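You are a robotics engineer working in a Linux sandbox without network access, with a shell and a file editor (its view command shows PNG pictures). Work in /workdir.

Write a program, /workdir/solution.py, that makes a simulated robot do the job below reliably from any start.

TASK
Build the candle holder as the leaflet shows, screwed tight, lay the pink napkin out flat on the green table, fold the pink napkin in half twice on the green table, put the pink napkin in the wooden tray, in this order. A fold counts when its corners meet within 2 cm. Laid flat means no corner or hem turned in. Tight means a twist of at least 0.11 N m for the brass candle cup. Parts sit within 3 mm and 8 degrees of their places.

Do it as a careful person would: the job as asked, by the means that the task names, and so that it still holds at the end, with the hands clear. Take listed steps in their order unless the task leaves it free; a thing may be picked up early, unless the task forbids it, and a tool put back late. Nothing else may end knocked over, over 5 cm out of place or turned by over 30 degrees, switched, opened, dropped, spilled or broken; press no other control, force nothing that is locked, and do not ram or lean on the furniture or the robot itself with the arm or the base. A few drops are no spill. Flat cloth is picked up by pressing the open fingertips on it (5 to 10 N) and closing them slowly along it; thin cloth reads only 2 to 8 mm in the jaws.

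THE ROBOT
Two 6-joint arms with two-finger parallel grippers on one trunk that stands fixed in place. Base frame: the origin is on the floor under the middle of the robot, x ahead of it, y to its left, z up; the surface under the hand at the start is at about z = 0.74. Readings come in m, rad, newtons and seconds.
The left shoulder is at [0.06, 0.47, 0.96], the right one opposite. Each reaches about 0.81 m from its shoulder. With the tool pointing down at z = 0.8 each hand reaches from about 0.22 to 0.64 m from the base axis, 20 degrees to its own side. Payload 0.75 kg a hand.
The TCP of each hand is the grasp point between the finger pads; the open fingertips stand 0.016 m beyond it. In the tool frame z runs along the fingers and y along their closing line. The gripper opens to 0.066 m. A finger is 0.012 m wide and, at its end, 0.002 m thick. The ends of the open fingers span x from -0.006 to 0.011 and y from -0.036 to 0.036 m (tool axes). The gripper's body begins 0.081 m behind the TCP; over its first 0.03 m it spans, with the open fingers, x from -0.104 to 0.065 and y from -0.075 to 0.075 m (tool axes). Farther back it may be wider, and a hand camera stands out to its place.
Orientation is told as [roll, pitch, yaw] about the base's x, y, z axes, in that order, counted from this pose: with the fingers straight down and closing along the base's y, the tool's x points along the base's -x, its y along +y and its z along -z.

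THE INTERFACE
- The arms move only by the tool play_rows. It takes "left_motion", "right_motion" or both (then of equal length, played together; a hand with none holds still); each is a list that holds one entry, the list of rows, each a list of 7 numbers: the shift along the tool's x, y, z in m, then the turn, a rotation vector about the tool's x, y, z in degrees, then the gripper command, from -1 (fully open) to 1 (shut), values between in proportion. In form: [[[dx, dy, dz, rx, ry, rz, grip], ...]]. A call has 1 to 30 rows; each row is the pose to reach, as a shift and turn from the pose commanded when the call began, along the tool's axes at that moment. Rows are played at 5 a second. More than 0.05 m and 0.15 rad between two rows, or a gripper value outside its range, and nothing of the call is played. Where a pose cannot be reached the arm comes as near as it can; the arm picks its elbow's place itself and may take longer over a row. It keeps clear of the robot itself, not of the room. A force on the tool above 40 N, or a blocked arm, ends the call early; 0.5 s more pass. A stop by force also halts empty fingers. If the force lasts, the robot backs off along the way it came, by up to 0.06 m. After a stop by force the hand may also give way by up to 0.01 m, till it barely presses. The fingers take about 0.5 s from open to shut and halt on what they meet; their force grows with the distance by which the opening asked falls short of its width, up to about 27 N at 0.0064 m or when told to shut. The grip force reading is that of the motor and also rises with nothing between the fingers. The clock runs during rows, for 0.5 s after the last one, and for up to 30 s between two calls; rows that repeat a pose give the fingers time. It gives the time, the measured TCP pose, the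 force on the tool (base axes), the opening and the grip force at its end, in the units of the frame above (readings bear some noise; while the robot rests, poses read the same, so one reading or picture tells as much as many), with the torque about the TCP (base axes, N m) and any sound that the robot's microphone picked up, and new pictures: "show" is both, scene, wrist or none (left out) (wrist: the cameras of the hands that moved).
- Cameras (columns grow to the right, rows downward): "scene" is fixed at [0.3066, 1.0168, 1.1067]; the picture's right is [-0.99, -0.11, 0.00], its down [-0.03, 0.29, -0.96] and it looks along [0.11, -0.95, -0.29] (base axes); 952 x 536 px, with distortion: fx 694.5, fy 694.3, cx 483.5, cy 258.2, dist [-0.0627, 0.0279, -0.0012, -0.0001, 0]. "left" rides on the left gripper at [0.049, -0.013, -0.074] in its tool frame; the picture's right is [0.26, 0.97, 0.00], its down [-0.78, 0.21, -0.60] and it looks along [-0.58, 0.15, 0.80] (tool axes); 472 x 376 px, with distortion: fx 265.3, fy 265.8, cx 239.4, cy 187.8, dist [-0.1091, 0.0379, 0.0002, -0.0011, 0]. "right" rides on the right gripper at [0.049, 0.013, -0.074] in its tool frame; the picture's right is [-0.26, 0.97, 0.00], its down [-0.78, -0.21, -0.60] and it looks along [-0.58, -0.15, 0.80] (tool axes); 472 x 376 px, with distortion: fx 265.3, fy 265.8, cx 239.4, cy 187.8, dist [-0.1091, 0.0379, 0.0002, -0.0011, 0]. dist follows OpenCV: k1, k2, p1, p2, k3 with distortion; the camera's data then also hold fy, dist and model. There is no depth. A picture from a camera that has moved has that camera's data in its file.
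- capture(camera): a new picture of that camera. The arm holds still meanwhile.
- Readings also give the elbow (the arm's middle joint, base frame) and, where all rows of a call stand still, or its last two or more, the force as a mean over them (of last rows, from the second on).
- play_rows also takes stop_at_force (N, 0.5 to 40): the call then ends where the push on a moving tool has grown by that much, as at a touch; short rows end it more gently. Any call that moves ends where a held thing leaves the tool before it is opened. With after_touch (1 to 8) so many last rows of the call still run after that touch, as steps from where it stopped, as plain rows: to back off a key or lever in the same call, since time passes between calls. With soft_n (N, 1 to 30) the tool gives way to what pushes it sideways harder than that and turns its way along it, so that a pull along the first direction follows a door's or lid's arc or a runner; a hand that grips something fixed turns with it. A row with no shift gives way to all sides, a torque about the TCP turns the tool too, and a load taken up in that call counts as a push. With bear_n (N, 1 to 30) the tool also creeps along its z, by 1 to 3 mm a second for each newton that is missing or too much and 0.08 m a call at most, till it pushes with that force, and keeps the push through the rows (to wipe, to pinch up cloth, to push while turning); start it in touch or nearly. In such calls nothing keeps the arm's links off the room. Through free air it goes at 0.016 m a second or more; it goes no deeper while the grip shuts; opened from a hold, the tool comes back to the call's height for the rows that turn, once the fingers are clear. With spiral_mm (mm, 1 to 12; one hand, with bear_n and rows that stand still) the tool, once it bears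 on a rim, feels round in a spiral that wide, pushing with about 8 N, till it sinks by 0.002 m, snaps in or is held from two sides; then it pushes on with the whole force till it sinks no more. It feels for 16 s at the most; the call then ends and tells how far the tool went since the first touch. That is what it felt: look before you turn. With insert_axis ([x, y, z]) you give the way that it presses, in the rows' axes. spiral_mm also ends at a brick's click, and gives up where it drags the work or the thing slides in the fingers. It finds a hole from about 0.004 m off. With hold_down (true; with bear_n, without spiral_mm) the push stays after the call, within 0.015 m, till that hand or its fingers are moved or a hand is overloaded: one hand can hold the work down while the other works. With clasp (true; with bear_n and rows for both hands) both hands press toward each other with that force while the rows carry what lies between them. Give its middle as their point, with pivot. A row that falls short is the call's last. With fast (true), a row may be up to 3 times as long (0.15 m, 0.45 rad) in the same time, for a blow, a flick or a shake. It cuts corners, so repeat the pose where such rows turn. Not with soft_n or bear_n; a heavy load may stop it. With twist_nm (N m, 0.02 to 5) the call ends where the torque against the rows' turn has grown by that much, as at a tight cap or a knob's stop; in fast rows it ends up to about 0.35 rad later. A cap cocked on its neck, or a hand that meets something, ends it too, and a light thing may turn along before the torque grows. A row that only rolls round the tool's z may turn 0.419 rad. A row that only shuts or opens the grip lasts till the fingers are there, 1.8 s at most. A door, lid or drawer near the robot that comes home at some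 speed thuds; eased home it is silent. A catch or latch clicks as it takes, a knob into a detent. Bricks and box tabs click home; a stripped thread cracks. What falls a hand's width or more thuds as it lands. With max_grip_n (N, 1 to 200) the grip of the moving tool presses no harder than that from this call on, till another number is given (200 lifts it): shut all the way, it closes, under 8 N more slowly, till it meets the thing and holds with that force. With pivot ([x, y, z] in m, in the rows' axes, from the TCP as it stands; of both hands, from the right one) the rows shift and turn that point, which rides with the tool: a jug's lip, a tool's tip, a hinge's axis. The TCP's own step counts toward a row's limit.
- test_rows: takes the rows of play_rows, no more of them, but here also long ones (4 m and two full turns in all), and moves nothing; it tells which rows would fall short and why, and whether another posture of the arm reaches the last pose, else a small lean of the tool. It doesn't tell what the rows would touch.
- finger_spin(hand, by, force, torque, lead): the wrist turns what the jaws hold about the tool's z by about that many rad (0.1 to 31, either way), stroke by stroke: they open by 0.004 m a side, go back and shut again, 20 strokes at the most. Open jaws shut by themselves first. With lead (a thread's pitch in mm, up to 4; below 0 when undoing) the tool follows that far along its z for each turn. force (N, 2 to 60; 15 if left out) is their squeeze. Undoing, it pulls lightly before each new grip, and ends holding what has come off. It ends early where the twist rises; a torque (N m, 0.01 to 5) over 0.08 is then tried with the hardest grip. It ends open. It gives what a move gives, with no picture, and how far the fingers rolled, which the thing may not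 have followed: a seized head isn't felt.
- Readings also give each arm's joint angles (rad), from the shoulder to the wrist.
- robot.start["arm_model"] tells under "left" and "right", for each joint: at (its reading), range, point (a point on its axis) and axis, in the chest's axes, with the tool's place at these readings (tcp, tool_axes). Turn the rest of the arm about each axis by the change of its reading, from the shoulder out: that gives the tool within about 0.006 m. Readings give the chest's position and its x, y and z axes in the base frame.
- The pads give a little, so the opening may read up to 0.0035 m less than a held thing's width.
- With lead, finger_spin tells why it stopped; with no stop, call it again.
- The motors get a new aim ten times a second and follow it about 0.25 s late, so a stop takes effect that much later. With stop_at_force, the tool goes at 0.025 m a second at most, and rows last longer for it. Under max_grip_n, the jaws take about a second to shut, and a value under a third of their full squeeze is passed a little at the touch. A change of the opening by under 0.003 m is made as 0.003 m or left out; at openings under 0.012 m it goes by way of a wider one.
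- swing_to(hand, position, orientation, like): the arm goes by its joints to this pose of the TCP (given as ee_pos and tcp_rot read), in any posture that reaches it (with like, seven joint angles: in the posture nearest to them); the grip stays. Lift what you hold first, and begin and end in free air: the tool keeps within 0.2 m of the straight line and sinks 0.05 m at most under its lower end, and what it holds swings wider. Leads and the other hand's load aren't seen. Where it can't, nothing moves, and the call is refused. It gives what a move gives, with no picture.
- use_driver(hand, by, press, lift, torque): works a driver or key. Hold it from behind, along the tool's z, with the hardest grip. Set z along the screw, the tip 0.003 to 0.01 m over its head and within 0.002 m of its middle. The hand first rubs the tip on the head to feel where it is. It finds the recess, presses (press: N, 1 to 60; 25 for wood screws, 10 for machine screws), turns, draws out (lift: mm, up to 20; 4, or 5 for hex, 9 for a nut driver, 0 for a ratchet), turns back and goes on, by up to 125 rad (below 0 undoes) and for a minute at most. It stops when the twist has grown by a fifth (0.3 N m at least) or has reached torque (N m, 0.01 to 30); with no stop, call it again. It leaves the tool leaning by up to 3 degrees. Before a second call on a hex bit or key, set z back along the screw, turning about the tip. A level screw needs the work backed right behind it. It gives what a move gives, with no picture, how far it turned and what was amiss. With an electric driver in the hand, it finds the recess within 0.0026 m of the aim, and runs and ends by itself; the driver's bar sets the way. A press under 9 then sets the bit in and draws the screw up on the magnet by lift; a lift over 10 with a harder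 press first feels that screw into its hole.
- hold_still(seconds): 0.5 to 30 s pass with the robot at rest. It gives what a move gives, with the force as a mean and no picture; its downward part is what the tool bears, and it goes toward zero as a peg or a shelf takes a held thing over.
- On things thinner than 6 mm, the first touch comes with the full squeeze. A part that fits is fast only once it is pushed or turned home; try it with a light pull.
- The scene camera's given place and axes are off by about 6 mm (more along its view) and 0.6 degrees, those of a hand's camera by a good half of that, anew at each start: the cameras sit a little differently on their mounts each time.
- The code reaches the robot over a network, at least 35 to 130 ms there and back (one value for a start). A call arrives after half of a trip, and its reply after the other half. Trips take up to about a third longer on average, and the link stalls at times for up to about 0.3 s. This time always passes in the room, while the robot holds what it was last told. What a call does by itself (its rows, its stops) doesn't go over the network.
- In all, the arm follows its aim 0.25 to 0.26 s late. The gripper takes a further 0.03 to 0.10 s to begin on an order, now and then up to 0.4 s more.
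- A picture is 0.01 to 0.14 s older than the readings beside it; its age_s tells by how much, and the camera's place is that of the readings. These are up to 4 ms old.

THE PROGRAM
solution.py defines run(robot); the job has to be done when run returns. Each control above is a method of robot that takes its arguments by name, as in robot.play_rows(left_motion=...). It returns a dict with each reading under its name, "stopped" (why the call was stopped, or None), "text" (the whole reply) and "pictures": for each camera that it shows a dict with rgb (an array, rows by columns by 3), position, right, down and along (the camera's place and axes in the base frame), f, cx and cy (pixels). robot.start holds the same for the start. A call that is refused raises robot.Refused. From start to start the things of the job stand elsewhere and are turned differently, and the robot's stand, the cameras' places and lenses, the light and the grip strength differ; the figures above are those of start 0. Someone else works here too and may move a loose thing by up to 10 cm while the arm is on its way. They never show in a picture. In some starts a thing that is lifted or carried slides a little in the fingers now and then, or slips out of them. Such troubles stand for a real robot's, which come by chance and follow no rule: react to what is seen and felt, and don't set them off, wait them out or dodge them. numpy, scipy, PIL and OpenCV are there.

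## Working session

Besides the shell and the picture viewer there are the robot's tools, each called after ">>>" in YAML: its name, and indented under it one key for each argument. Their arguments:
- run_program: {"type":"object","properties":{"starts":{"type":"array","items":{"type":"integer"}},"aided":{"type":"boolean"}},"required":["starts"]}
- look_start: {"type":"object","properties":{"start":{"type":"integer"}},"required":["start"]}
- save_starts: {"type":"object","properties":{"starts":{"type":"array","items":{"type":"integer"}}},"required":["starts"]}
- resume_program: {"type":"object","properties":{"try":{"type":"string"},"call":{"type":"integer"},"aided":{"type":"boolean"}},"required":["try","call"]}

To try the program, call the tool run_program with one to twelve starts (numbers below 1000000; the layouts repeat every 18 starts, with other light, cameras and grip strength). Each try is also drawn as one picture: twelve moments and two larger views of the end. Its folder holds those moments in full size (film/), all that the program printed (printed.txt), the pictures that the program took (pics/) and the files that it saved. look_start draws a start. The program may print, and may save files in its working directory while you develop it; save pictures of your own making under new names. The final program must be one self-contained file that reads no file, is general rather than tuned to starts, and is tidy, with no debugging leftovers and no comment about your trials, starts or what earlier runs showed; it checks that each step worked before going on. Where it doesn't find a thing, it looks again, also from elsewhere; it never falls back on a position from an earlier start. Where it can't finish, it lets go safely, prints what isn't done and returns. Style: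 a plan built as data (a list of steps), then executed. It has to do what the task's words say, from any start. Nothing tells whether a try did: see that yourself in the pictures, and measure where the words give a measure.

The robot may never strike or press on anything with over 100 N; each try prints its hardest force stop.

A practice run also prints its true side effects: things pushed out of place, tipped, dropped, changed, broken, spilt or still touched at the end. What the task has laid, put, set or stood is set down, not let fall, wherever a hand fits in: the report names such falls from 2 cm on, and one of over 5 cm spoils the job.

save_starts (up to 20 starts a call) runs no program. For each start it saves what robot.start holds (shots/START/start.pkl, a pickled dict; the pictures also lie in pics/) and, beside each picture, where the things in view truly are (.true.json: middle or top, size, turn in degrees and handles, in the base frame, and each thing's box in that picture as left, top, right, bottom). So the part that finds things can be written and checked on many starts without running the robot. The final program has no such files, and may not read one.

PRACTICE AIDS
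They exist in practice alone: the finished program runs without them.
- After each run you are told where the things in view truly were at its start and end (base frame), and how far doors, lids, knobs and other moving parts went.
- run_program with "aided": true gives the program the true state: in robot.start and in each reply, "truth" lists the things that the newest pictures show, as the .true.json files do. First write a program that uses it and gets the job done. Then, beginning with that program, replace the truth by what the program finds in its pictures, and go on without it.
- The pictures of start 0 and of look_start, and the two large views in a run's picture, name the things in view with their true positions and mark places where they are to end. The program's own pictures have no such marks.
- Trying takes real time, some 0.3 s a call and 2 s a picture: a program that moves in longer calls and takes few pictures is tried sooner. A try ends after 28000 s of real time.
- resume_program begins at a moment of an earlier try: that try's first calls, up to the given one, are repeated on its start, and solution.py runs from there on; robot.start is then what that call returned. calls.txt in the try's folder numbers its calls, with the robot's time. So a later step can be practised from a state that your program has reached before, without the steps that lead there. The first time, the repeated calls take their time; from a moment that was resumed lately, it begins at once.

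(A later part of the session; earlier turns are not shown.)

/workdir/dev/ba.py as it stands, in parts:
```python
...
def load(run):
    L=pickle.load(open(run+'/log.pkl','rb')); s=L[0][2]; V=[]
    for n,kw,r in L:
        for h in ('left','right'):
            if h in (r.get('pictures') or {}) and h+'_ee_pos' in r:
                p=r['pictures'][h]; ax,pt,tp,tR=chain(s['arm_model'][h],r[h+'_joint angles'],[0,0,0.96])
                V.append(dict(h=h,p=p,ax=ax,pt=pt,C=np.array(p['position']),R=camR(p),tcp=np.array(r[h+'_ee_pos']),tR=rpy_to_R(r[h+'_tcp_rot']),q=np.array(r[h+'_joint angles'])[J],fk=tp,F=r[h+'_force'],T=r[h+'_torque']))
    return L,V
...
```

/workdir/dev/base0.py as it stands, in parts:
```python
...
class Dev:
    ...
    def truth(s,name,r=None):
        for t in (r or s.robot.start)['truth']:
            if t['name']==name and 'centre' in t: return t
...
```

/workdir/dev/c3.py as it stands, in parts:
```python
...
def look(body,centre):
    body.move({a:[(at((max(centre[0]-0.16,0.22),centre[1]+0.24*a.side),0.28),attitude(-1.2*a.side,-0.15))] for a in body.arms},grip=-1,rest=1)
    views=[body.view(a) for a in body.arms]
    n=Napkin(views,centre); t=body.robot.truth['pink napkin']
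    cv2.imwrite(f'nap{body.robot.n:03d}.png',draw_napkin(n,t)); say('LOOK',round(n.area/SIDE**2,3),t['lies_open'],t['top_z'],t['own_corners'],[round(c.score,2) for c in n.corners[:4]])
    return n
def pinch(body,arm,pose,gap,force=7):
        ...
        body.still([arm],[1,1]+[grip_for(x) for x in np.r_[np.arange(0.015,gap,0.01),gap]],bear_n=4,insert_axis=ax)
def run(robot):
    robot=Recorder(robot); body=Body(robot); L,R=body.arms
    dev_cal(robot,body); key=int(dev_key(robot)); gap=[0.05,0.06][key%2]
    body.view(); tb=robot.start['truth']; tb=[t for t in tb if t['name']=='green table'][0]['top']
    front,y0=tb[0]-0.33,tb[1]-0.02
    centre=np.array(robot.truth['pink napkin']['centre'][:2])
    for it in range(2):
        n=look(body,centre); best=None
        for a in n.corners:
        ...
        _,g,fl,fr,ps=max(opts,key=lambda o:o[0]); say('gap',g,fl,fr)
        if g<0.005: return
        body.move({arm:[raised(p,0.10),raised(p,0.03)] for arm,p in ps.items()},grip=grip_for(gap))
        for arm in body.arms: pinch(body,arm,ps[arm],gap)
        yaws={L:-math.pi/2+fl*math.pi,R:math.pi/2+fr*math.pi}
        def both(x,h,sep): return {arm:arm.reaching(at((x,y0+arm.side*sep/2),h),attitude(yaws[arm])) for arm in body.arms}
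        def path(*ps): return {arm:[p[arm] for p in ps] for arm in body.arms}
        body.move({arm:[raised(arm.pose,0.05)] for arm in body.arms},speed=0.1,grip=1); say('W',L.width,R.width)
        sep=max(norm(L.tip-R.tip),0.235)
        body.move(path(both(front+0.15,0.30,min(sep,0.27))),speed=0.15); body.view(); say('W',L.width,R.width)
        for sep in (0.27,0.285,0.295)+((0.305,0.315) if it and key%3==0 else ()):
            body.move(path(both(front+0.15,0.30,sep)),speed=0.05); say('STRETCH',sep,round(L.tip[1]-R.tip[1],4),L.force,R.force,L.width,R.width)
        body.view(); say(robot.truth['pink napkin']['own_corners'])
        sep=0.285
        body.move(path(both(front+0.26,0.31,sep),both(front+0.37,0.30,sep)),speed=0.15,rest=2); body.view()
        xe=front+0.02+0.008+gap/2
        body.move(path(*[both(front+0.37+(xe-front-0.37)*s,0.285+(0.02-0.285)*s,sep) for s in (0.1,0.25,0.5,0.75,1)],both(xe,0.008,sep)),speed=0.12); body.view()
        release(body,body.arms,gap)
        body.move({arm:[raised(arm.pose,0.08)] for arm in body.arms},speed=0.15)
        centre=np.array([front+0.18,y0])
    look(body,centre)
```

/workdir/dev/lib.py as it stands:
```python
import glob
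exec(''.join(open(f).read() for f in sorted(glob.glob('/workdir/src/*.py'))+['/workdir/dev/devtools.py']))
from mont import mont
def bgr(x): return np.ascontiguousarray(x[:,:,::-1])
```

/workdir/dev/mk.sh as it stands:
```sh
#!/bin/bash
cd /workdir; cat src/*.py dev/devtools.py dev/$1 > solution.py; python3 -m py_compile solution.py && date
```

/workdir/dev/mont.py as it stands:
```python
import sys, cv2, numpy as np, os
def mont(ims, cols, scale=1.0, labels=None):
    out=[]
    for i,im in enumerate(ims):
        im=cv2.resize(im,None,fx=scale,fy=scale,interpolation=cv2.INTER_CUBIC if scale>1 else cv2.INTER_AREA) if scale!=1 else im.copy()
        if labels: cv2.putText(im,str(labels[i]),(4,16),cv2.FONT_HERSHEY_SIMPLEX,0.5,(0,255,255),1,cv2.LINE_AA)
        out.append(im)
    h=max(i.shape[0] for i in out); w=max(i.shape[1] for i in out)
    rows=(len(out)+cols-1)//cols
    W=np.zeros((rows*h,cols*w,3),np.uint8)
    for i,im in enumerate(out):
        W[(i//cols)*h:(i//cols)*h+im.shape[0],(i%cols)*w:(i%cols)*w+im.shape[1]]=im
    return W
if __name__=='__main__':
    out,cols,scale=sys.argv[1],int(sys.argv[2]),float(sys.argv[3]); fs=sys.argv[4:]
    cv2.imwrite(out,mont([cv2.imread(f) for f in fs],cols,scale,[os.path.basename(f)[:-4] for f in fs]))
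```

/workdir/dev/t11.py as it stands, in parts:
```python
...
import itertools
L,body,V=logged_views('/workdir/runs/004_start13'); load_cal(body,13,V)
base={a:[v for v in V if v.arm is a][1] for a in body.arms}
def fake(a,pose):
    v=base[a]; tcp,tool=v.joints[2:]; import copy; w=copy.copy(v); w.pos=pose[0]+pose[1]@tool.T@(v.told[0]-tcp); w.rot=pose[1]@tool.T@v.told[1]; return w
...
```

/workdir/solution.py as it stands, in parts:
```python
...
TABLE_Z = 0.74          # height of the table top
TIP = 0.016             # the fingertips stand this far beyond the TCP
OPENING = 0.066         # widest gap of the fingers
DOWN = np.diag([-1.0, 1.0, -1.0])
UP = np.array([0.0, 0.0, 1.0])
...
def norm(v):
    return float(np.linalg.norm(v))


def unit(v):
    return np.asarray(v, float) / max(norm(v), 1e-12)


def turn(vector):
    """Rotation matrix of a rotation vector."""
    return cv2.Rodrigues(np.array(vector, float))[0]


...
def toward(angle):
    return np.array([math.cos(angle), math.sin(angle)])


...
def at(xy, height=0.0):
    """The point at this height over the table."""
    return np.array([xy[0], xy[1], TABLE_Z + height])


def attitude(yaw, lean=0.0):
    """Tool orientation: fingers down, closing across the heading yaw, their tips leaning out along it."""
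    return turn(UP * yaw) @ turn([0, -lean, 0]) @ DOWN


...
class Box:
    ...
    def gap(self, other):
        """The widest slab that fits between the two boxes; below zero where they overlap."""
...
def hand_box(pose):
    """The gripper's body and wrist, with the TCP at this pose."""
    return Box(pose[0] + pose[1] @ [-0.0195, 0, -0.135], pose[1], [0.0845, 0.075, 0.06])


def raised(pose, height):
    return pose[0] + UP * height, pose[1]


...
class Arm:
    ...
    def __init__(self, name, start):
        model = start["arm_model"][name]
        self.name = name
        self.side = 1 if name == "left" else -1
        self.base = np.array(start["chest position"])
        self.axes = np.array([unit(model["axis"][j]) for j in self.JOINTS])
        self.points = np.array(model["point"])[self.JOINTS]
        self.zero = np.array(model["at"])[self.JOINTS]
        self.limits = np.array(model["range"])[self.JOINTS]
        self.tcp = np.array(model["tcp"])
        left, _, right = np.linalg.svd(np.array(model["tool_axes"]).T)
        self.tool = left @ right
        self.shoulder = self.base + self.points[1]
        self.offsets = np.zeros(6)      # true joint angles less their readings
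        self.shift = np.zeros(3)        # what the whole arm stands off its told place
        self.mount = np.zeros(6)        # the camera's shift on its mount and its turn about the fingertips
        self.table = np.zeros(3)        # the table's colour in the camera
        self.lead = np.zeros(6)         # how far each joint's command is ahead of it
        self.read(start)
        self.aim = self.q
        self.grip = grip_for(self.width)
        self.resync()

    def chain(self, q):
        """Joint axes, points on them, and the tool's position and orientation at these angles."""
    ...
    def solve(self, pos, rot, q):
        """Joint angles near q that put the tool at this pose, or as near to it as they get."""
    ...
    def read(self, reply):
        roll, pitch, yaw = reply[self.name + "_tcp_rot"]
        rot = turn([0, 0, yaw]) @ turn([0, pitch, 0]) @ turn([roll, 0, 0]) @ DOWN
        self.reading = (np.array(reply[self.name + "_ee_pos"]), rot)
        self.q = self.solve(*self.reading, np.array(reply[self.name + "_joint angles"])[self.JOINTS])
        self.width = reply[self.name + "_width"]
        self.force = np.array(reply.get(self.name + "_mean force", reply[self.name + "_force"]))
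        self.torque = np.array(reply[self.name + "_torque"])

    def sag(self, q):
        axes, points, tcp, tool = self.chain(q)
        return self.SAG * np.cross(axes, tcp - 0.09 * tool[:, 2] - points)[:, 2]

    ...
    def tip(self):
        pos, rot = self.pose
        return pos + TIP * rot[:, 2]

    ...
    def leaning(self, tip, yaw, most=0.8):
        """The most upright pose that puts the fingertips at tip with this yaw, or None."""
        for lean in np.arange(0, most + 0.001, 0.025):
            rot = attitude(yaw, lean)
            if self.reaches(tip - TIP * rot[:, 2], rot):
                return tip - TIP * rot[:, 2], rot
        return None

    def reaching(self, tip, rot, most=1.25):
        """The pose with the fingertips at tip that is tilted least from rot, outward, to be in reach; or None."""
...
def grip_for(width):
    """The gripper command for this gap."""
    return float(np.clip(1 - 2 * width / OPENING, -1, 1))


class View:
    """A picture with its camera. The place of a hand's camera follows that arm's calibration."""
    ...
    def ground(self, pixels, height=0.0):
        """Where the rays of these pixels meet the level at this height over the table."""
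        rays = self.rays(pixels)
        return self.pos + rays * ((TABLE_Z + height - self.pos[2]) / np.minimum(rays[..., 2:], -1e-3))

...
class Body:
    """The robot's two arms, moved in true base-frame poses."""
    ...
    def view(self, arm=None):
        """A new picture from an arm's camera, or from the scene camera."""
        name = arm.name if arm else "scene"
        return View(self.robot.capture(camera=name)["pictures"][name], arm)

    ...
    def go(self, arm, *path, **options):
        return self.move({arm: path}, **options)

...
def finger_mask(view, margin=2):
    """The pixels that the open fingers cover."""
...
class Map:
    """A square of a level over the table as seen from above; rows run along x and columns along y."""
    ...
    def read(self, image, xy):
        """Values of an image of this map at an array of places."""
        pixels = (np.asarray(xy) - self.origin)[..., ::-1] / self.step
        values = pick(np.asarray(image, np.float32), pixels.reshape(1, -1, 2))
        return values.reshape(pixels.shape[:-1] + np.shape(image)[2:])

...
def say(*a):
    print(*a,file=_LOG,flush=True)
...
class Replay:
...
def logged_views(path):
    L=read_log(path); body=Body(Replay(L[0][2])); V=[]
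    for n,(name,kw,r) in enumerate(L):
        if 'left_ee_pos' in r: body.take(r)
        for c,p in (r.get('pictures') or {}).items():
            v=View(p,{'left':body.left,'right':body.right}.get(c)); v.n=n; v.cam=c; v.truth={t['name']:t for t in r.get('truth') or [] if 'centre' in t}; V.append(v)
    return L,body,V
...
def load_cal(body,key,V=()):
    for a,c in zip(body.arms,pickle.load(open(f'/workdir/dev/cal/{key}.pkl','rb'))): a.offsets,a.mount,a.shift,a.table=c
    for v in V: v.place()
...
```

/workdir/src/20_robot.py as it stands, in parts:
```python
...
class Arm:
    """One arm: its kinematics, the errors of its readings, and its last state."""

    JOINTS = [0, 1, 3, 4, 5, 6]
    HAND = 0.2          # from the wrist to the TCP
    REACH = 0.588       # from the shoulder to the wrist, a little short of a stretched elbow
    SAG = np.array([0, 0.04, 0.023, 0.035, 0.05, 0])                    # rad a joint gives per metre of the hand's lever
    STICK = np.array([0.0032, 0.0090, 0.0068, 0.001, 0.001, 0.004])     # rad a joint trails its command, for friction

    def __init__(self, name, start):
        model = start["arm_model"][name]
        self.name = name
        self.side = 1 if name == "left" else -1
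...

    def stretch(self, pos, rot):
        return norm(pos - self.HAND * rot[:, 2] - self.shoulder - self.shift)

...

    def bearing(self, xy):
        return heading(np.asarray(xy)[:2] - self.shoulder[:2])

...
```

View /workdir/v/a.png

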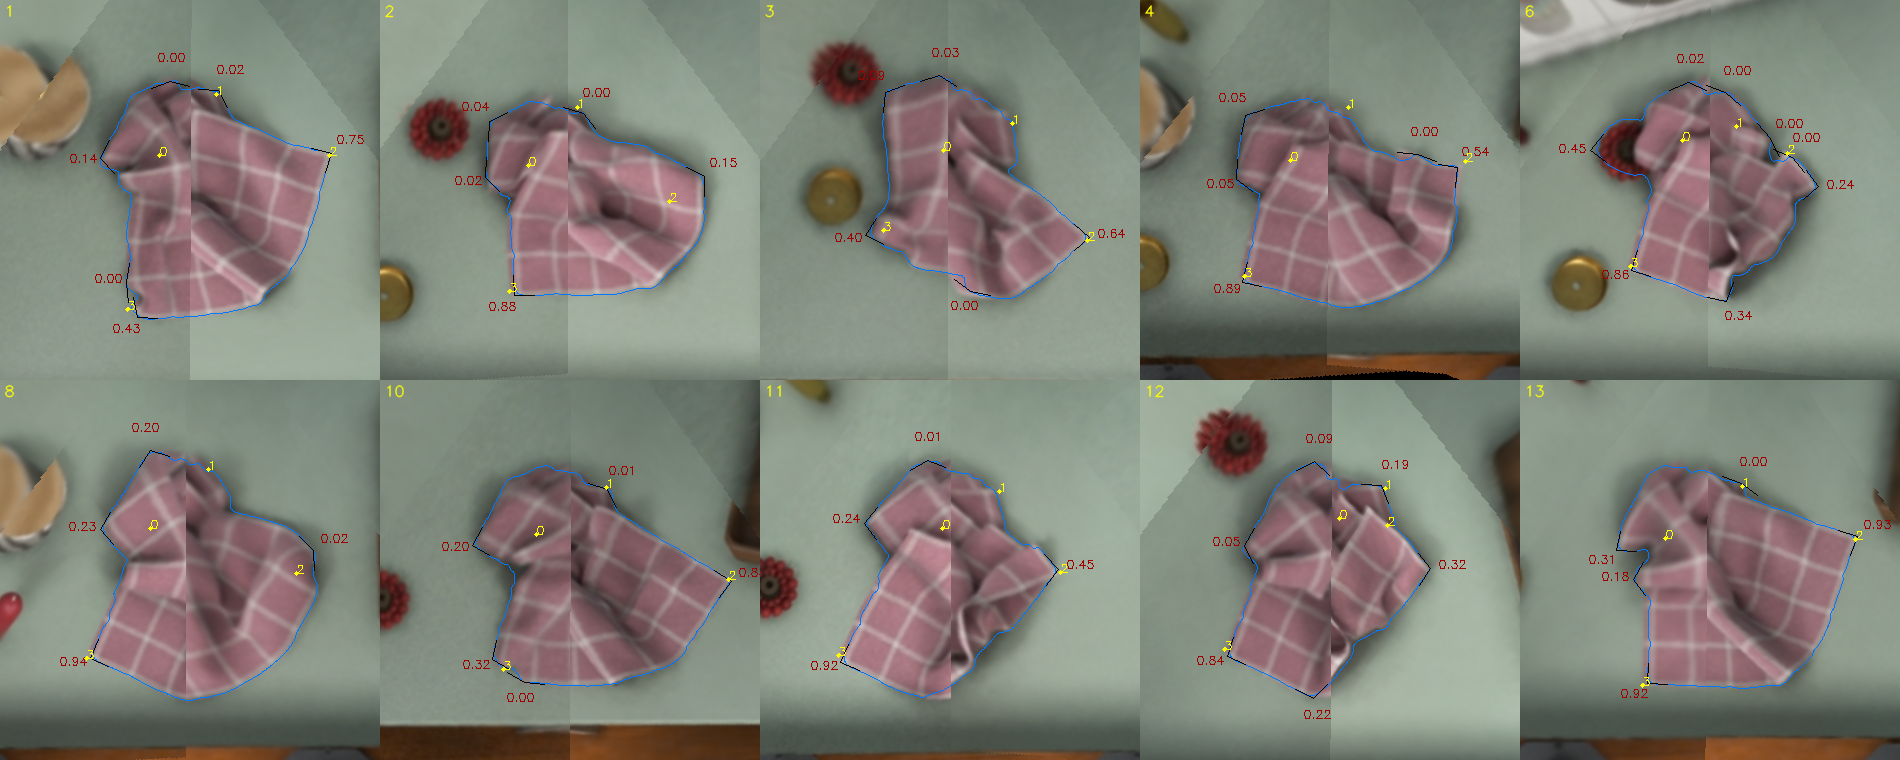

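```bash
cd /workdir; cat > dev/fake.py <<'E'
"""Dry run: python3 fake.py RUN  -> runs solution.py's run() on a kinematic robot over a flat picture of that run's table."""
import sys, os, shutil
run=sys.argv[1]; key=run.split('_start')[1]
d=f'/workdir/v/fake_start{key}'; shutil.rmtree(d,ignore_errors=True); os.makedirs(d); os.chdir(d)
if os.environ.get('QUIET'): open('.link','w')
exec(open('/workdir/solution.py').read().replace("def run(robot)","def run_(robot)"))
Lg,B0,V0=logged_views('/workdir/runs/'+run); load_cal(B0,key,V0)
wv=[v for v in V0 if v.arm]
sel=[v for v in wv if str(v.n) in sys.argv[2].split(',')] if len(sys.argv)>2 else wv[-2:]
TOP=Map(sel,(0.45,0.1),0.55); TINT=np.where(TOP.known[...,None],TOP.tint,0).astype(np.float32)
class Fake:
    class Refused(Exception): pass
    def __init__(s):
        s.start=Lg[0][2]; s.b=Body(Replay(s.start)); load_cal(s.b,key); s.r=dict(s.start); s.t=0
        s.cmd={a:a.chain(a.q+a.sag(a.q))[2:] for a in s.b.arms}; s.v0={a:View(s.start['pictures'][a.name],a) for a in s.b.arms}
        s.truth=sel[-1].truth; s.slack={a:np.zeros(6) for a in s.b.arms}; s.qc={a:a.q+a.sag(a.q) for a in s.b.arms}
    def put(s,a,pos,rot,grip):
        qc=a.solve(pos,rot,s.qc[a]); p,r=a.chain(qc)[2:]
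        if norm(p-pos)>0.003: print('!!! short',a.name,pos,norm(p-pos))
        if (qc<a.limits[:,0]).any() or (qc>a.limits[:,1]).any(): print('!!! limit',a.name,qc)
        s.slack[a]=np.clip(s.slack[a]+qc-s.qc[a],-1.2*a.STICK,1.2*a.STICK); s.qc[a]=qc
        q=qc-a.sag(qc)-s.slack[a]; p,r=a.chain(q)[2:]
        low=a.chain(q+a.offsets); low=(low[2]+TIP*low[3][:,2])[2]-TABLE_Z
        if low<0: q=a.solve(p-UP*low,r,q); p,r=a.chain(q)[2:]
        m=r@DOWN.T; j=np.array(s.r[a.name+'_joint angles'],float); j[a.JOINTS]=q
        s.r.update({a.name+'_ee_pos':list(p.round(4)),a.name+'_tcp_rot':[math.atan2(m[2,1],m[2,2]),-math.asin(m[2,0]),math.atan2(m[1,0],m[0,0])],a.name+'_joint angles':list(j),a.name+'_width':round(max((1-grip)/2*OPENING,0.002),4)})
        a.read(s.r)
    def reply(s,**kw):
        return {**s.r,'t':s.t,'stopped':None,'text':'','pictures':{},'truth':list(s.truth.values()),**kw}
    def play_rows(s,**kw):
        M={a:np.array(kw[a.name+'_motion'][0]) for a in s.b.arms if a.name+'_motion' in kw}; n=len(next(iter(M.values())))
        assert 1<=n<=30 and all(len(m)==n for m in M.values())
        for a,m in M.items():
            dd=np.diff(np.r_[np.zeros((1,7)),m],axis=0)
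            if np.linalg.norm(dd[:,:3],axis=1).max()>0.05 or (np.linalg.norm(np.radians(dd[:,3:6]),axis=1).max()>0.15 and np.abs(m[:,:5]).max()>0): print('!!! REFUSED',np.linalg.norm(dd[:,:3],axis=1).max(),np.linalg.norm(np.radians(dd[:,3:6]),axis=1).max())
        c0=dict(s.cmd); worst=9
        for k in range(n):
            for a,m in M.items():
                s.cmd[a]=(c0[a][0]+c0[a][1]@m[k,:3],c0[a][1]@turn(np.radians(m[k,3:6]))); s.put(a,*s.cmd[a],m[k,6])
            worst=min(worst,hand_box(s.b.left.pose).gap(hand_box(s.b.right.pose)))
        if worst<0.005: print('!!! hands gap',worst)
        if 'bear_n' in kw:
            for a,m in M.items():
                s.cmd[a]=(s.cmd[a][0]-UP*min(0.08,a.tip[2]-TABLE_Z+0.008),s.cmd[a][1]); s.put(a,*s.cmd[a],m[-1,6])
        s.t+=0.5+0.2*n
        return s.reply()
    def hold_still(s,seconds): s.t+=seconds; return s.reply()
    def capture(s,camera):
        p=dict(s.start['pictures'][camera])
        if camera!='scene':
            a=s.b.left if camera=='left' else s.b.right; v=s.v0[a]; tcp,tool=v.joints[2:]; pos,rot=a.chain(a.q)[2:]; T=rot@tool.T
            p['position']=pos+T@(v.told[0]-tcp); p['right'],p['down'],p['along']=(T@v.told[1]).T
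            w=View(p,a); g=w.ground(np.stack(np.meshgrid(np.arange(w.size[0]),np.arange(w.size[1])),-1).astype(float))
            px=((g[...,:2]-TOP.origin)/TOP.step).astype(np.float32); t=cv2.remap(TINT,px[...,1],px[...,0],cv2.INTER_LINEAR)+a.table
            gg=t[...,2]-(t[...,0]+t[...,1])/3; im=np.clip(np.exp(np.dstack([gg+t[...,0],gg,gg+t[...,1]]))-4,0,255).astype(np.uint8); im[finger_mask(w,0)]=30; p['rgb']=im
        return s.reply(pictures={camera:p})
run_(Fake())
E
python3 - <<'E'
p='/workdir/dev/c3.py'; s=open(p).read()
a=s.index("        opts=[]"); b=s.index("        def both(")
s=s[:a]+'''        ps={arm:arm.leaning(at(grips[arm][0]+0.003*toward(grips[arm][1]),0.001),grips[arm][1]) for arm in body.arms}
        if None in ps.values(): say('no opts',grips); return
        one,two=(L,R) if a.score<b.score else (R,L)
        body.go(one,raised(ps[one],0.10),raised(ps[one],0.03),grip=grip_for(gap)); pinch(body,one,ps[one],gap)
        away=unit(np.r_[(one.tip-ps[two][0])[:2],0])
        for lean in np.arange(0,1.0,0.1):
            rot=turn(np.cross(UP,away)*lean)@one.rot; p=(one.tip+UP*0.02+away*0.02*lean-TIP*rot[:,2],rot)
            g=min(hand_box(p).gap(hand_box(raised(ps[two],h))) for h in (0,0.04,0.08))
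            if g>0.015: break
        say('lean',lean,g)
        body.go(one,raised(one.pose,0.02),p,speed=0.1,grip=1); say('W',one.width)
        body.go(two,raised(ps[two],0.08),raised(ps[two],0.03),grip=grip_for(gap)); pinch(body,two,ps[two],gap)
        yaws={L:-math.pi/2,R:math.pi/2}
'''+s[b:]
s=s.replace("sep=max(norm(L.tip-R.tip),0.235)","sep=max(norm(L.tip-R.tip),0.25)")
s=s.replace("return {arm:arm.reaching(at((x,y0+arm.side*sep/2),h),attitude(yaws[arm])) for","return {arm:arm.reaching(at((x,y0+arm.side*(sep/2-0.003)),h),attitude(yaws[arm],lean)) for").replace("def both(x,h,sep):","def both(x,h,sep,lean=0.15):")
s=s.replace("both(front+0.15,0.30,min(sep,0.27))","both(front+0.15,0.30,min(sep,0.27),0.4)").replace("both(xe,0.008,sep)","both(xe,0.008,sep,0)")
s=s.replace("[round(c.score,2) for c in n.corners[:4]]","[round(float(c.score),2) for c in n.corners[:4]]")
open(p,'w').write(s)
E
sh dev/mk.sh c3.py; python3 dev/fake.py 006_start2 | cut -c1-190 | head -70; for s in 1 3 4 6 8 10 11 12 13; do echo == $s; python3 dev/fake.py 006_start$s 2>&1 | grep -E '!!!|Error|no |lean' | head -5; done
```

```text
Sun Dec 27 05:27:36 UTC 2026
  [1] capture scene
  [2] t=2.9 rt=0 play_rows  l:12 [np.float64(0.2732), np.float64(0.2604), np.float64(1.0198)] F[0.1, -0.1, 0.2] Tz-0.02 w0.066 r:12 [np.float64(0.2761), np.float64(-0.2107), np.float64(1.016
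  [3] capture left
  [4] capture right
LOOK 0.297 0.3 0.811 [[0.461, 0.062, 0.741], [0.519, 0.013, 0.741], [0.425, -0.079, 0.741], [0.335, 0.081, 0.742]] [0.44, 0.19, 0.19, 0.09]
PAIR [0.3293 0.0732] 0.435112219626163 [ 0.4502 -0.1129] 0.1928490514323502 arc 0.267
  [5] t=7.4 rt=1 play_rows  r:20 [np.float64(0.4339), np.float64(-0.0728), np.float64(0.7888)] F[-0.6, 0.3, 0.0] Tz0.02 w0.05  
  [6] t=8.3 rt=1 play_rows  r:2 [np.float64(0.4337), np.float64(-0.0733), np.float64(0.7633)] F[-0.6, 0.3, 0.0] Tz0.02 w0.05  
  [7] t=9.4 rt=1 play_rows {'bear_n': 7, 'insert_axis': [-0.0037927400232338837, 0.06633000256213711, 0.9977905320673391]} r:3 [np.float64(0.4337), np.float64(-0.0734), np.float64(0.7566)] F
  [8] t=11.7 rt=1 play_rows {'bear_n': 7, 'insert_axis': [-0.0037927400232338837, 0.06633000256213711, 0.9977905320673391]} r:9 [np.float64(0.4334), np.float64(-0.0737), np.float64(0.7566)] 
PINCH right F 0.0 0.0 w 0.002 tip [ 0.431  -0.0802  0.7401] aim [ 0.4315 -0.0798  0.741 ] None
  [9] capture right
lean 0.5 0.016338005884665635
  [10] t=13.6 rt=1 play_rows  r:7 [np.float64(0.4474), np.float64(-0.0929), np.float64(0.7603)] F[-0.6, 0.3, 0.0] Tz0.02 w0.002  
W 0.002
  [11] t=16.1 rt=1 play_rows  l:10 [np.float64(0.3666), np.float64(0.0601), np.float64(0.7897)] F[0.1, -0.1, 0.2] Tz-0.02 w0.05  
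  [12] t=17.0 rt=1 play_rows  l:2 [np.float64(0.3666), np.float64(0.0606), np.float64(0.764)] F[0.1, -0.1, 0.2] Tz-0.02 w0.05  
  [13] t=18.1 rt=1 play_rows {'bear_n': 7, 'insert_axis': [0.032226077237926296, 0.0444045827063118, 0.9984937220536408]} l:3 [np.float64(0.3665), np.float64(0.0607), np.float64(0.7573)] F[0
  [14] t=20.4 rt=1 play_rows {'bear_n': 7, 'insert_axis': [0.032226077237926296, 0.0444045827063118, 0.9984937220536408]} l:9 [np.float64(0.3663), np.float64(0.061), np.float64(0.7574)] F[0.
PINCH left F 0.2 0.2 w 0.002 tip [0.363  0.0566 0.7401] aim [0.3634 0.0561 0.741 ] None
  [15] capture left
  [16] t=21.5 rt=1 play_rows  l:3 [np.float64(0.3645), np.float64(0.0622), np.float64(0.7885)] F[0.1, -0.1, 0.2] Tz-0.02 w0.002 r:3 [np.float64(0.4428), np.float64(-0.0944), np.float64(0.799
W 0.002 0.002
  [17] t=24.8 rt=1 play_rows  l:14 [np.float64(0.376), np.float64(0.1589), np.float64(1.0594)] F[0.1, -0.1, 0.2] Tz-0.02 w0.002 r:14 [np.float64(0.3784), np.float64(-0.0924), np.float64(1.05
  [18] capture scene
W 0.002 0.002
  [19] t=25.9 rt=1 play_rows  l:3 [np.float64(0.3748), np.float64(0.1662), np.float64(1.0606)] F[0.1, -0.1, 0.2] Tz-0.02 w0.002 r:3 [np.float64(0.3764), np.float64(-0.0969), np.float64(1.059
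STRETCH 0.27 0.2642 [ 0.1 -0.1  0.2] [-0.6  0.3  0. ] 0.002 0.002
  [20] t=26.6 rt=1 play_rows  l:1 [np.float64(0.375), np.float64(0.1725), np.float64(1.0585)] F[0.1, -0.1, 0.2] Tz-0.02 w0.002 r:1 [np.float64(0.3768), np.float64(-0.1032), np.float64(1.057)
STRETCH 0.285 0.277 [ 0.1 -0.1  0.2] [-0.6  0.3  0. ] 0.002 0.002
  [21] t=27.3 rt=1 play_rows  l:1 [np.float64(0.3745), np.float64(0.1786), np.float64(1.058)] F[0.1, -0.1, 0.2] Tz-0.02 w0.002 r:1 [np.float64(0.3765), np.float64(-0.1091), np.float64(1.0568
STRETCH 0.295 0.2891 [ 0.1 -0.1  0.2] [-0.6  0.3  0. ] 0.002 0.002
  [22] capture scene
[[0.461, 0.062, 0.741], [0.519, 0.013, 0.741], [0.425, -0.079, 0.741], [0.335, 0.081, 0.742]]
  [23] t=29.8 rt=1 play_rows  l:10 [np.float64(0.5912), np.float64(0.1817), np.float64(1.0586)] F[0.1, -0.1, 0.2] Tz-0.02 w0.002 r:10 [np.float64(0.5926), np.float64(-0.1118), np.float64(1.0
  [24] capture scene
  [25] t=34.9 rt=1 play_rows  l:23 [np.float64(0.2802), np.float64(0.1739), np.float64(0.7632)] F[0.1, -0.1, 0.2] Tz-0.02 w0.002 r:23 [np.float64(0.2795), np.float64(-0.1047), np.float64(0.7
  [26] capture scene
  [27] t=36.8 rt=1 play_rows {'bear_n': 4, 'insert_axis': [0.028932458251093494, 0.028409029796774843, 0.999177581756894]} l:7 [np.float64(0.2801), np.float64(0.1745), np.float64(0.757)] F[0
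  [28] t=38.7 rt=1 play_rows {'bear_n': 4, 'insert_axis': [0.06953137350995486, 0.0028222094745908306, 0.9975757731779084]} r:7 [np.float64(0.2794), np.float64(-0.1052), np.float64(0.7565)] 
  [29] t=39.8 rt=1 play_rows  l:3 [np.float64(0.2776), np.float64(0.1742), np.float64(0.8259)] F[0.1, -0.1, 0.2] Tz-0.02 w0.05 r:3 [np.float64(0.2782), np.float64(-0.1049), np.float64(0.8263
  [30] t=41.7 rt=2 play_rows  l:7 [np.float64(0.2401), np.float64(0.2682), np.float64(1.0202)] F[0.1, -0.1, 0.2] Tz-0.02 w0.066 r:7 [np.float64(0.243), np.float64(-0.2012), np.float64(1.0169
  [31] capture left
  [32] capture right
LOOK 0.297 0.3 0.811 [[0.461, 0.062, 0.741], [0.519, 0.013, 0.741], [0.425, -0.079, 0.741], [0.335, 0.081, 0.742]] [0.43, 0.19, 0.17, 0.08]
PAIR [0.3293 0.0731] 0.4294333256351073 [ 0.4502 -0.1129] 0.188972169824724 arc 0.268
  [33] t=46.2 rt=2 play_rows  r:20 [np.float64(0.4345), np.float64(-0.0719), np.float64(0.7904)] F[-0.6, 0.3, 0.0] Tz0.02 w0.05  
  [34] t=47.1 rt=2 play_rows  r:2 [np.float64(0.4339), np.float64(-0.0735), np.float64(0.7633)] F[-0.6, 0.3, 0.0] Tz0.02 w0.05  
  [35] t=48.2 rt=2 play_rows {'bear_n': 7, 'insert_axis': [-0.003755945053001794, 0.066435323474623, 0.9977836642637434]} r:3 [np.float64(0.4339), np.float64(-0.0736), np.float64(0.7566)] F[
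  [36] t=50.5 rt=2 play_rows {'bear_n': 7, 'insert_axis': [-0.003755945053001794, 0.066435323474623, 0.9977836642637434]} r:9 [np.float64(0.4337), np.float64(-0.074), np.float64(0.7566)] F[-
PINCH right F 0.0 0.0 w 0.002 tip [ 0.4313 -0.0805  0.7401] aim [ 0.4314 -0.0798  0.741 ] None
  [37] capture right
lean 0.5 0.01701151755877299
  [38] t=52.4 rt=2 play_rows  r:7 [np.float64(0.4477), np.float64(-0.0931), np.float64(0.7603)] F[-0.6, 0.3, 0.0] Tz0.02 w0.002  
W 0.002
  [39] t=54.9 rt=2 play_rows  l:10 [np.float64(0.3678), np.float64(0.0595), np.float64(0.7911)] F[0.1, -0.1, 0.2] Tz-0.02 w0.05  
  [40] t=55.8 rt=2 play_rows  l:2 [np.float64(0.3667), np.float64(0.06), np.float64(0.7643)] F[0.1, -0.1, 0.2] Tz-0.02 w0.05  
  [41] t=56.9 rt=2 play_rows {'bear_n': 7, 'insert_axis': [0.034081626779990194, 0.043251782170289785, 0.9984827119460422]} l:3 [np.float64(0.3668), np.float64(0.0602), np.float64(0.7573)] F
  [42] t=59.2 rt=2 play_rows {'bear_n': 7, 'insert_axis': [0.034081626779990194, 0.043251782170289785, 0.9984827119460422]} l:9 [np.float64(0.3665), np.float64(0.0605), np.float64(0.7574)] F
PINCH left F 0.2 0.2 w 0.002 tip [0.3632 0.0561 0.7401] aim [0.3634 0.0561 0.741 ] None
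  [43] capture left
  [44] t=60.3 rt=2 play_rows  l:3 [np.float64(0.3651), np.float64(0.0613), np.float64(0.7888)] F[0.1, -0.1, 0.2] Tz-0.02 w0.002 r:3 [np.float64(0.4431), np.float64(-0.0946), np.float64(0.799
W 0.002 0.002
  [45] t=63.6 rt=3 play_rows  l:14 [np.float64(0.376), np.float64(0.1588), np.float64(1.0594)] F[0.1, -0.1, 0.2] Tz-0.02 w0.002 r:14 [np.float64(0.3784), np.float64(-0.0923), np.float64(1.05
  [46] capture scene
W 0.002 0.002
  [47] t=64.7 rt=3 play_rows  l:3 [np.float64(0.3748), np.float64(0.1662), np.float64(1.0607)] F[0.1, -0.1, 0.2] Tz-0.02 w0.002 r:3 [np.float64(0.3764), np.float64(-0.0969), np.float64(1.059
STRETCH 0.27 0.2642 [ 0.1 -0.1  0.2] [-0.6  0.3  0. ] 0.002 0.002
  [48] t=65.4 rt=3 play_rows  l:1 [np.float64(0.375), np.float64(0.1725), np.float64(1.0586)] F[0.1, -0.1, 0.2] Tz-0.02 w0.002 r:1 [np.float64(0.3768), np.float64(-0.1032), np.float64(1.0571
STRETCH 0.285 0.277 [ 0.1 -0.1  0.2] [-0.6  0.3  0. ] 0.002 0.002
== 1
lean 0.6000000000000001 0.01656741998701755
lean 0.7000000000000001 0.02934782023766304
== 3
lean 0.9 0.013222299922494865
lean 0.9 0.01976316297050569
== 4
lean 0.5 0.01808625577023336
lean 0.5 0.016905740104500563
== 6
lean 0.8 0.027269397259919545
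lean 0.8 0.02903915614445414
== 8
lean 0.4 0.015244627385880144
!!! limit right [ 0.4818  0.5649  1.8895  0.4603  0.7288 -3.1474]
!!! limit right [ 0.4263  0.5789  1.8981  0.6083  0.7598 -3.3186]
!!! limit right [ 0.4263  0.5356  1.901   0.5838  0.7927 -3.2852]
!!! limit right [ 0.4263  0.4934  1.8876  0.5609  0.8276 -3.2526]
== 10
lean 0.4 0.024790756255717486
lean 0.4 0.023463616744946555
== 11
lean 0.6000000000000001 0.017228271761910108
lean 0.6000000000000001 0.018293340988368254
== 12
no opts {<__main__.Arm object at 0x7fbfa332be10>: (array([0.3641, 0.1416]), -1.9914675500562469), <__main__.Arm object at 0x7fbfaaedc050>: (array([0.4375, 0.0038]), 2.5205734690764126)}
== 13
lean 0.7000000000000001 0.027916466881227328
!!! limit left [ 0.8198  0.3582  2.2023 -3.0708 -0.5268  2.3188]
!!! limit left [ 0.8531  0.3972  2.1561 -3.1747 -0.5862  2.4406]
!!! limit left [ 0.8531  0.3972  2.1561 -3.1747 -0.5862  2.4406]
!!! limit left [ 0.8531  0.3972  2.1561 -3.1747 -0.5862  2.4406]
```

```bash
cd /workdir; python3 - <<'E'
p='/workdir/src/20_robot.py'; s=open(p).read()
a=s.index("    def stretch(self, pos, rot):"); b=s.index("    def bearing(self")
s=s[:a]+'''    def wrist_angles(self, pos, rot):
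        """The forearm's roll and the wrist's pitch and roll at this pose; None if it is too far or too near."""
        line = pos - self.HAND * rot[:, 2] - self.shoulder - self.shift
        if not 0.22 < norm(line) < self.REACH:
            return None
        hinge = unit(np.cross(UP, line))
        bend = math.acos((self.FOREARM ** 2 + line @ line - self.UPPER_ARM ** 2) / (2 * self.FOREARM * norm(line)))
        forearm = turn(hinge * bend) @ unit(line)
        wrist = np.cross(forearm, rot[:, 2])
        return (math.atan2(np.cross(hinge, wrist) @ forearm, hinge @ wrist),
                math.atan2(norm(wrist), forearm @ rot[:, 2]),
                math.atan2(np.cross(wrist, rot[:, 1]) @ rot[:, 2], wrist @ rot[:, 1]))

    def reaches(self, pos, rot):
        """Whether the pose is in reach, with the wrist well away from its stops and from being straight."""
        angles = self.wrist_angles(pos, rot)
        return angles is not None and abs(angles[0]) < 1.45 and 0.3 < angles[1] < 2.0 and abs(angles[2]) < 2.9

'''+s[b:]
s=s.replace("    HAND = 0.2 ","    UPPER_ARM = 0.306\n    FOREARM = 0.3\n    HAND = 0.2 ")
open(p,'w').write(s)
E
cd dev; cat > t12.py <<'E'
from lib import *
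st=pickle.load(open('/workdir/shots/0/start.pkl','rb')); b=Body(Replay(st)); rng=np.random.default_rng(0)
for a in b.arms:
    print(a.limits.T, a.zero)
    for k in range(4):
        q=a.q+rng.normal(size=6)*0.4; print(q[3:],np.array(a.wrist_angles(*a.chain(q)[2:])))
E
python3 t12.py
```

```text
[[-3.0543 -1.8151  0.0349 -3.0543 -1.8326 -3.0543]
 [ 3.0543  1.2217  3.1067  3.0543  2.1991  3.0543]] [1.0521 0.2719 1.168  0.0012 1.7237 1.0486]
[0.0419 1.5073 1.1944] [-0.0411  1.5072 -1.1955]
[-0.5062  1.4723  1.0663] [ 0.507   1.4715 -1.0678]
[-0.2929  1.5039  0.9232] None
[0.5466 1.4555 1.1904] [-0.5458  1.4553 -1.1912]
[[-3.0543 -1.8151  0.0349 -3.0543 -1.8326 -3.0543]
 [ 3.0543  1.2217  3.1067  3.0543  2.1991  3.0543]] [1.0421 0.1454 1.346  0.0009 1.6706 1.0367]
[-0.368   1.4864  1.1243] [-0.369   1.4861  1.1257]
[0.2171 1.7554 1.1783] [0.2162 1.7554 1.1793]
[0.5981 1.1659 1.6417] [0.5971 1.1663 1.6431]
[-0.1248  2.2527  1.8203] [-0.1257  2.2532  1.8207]
```

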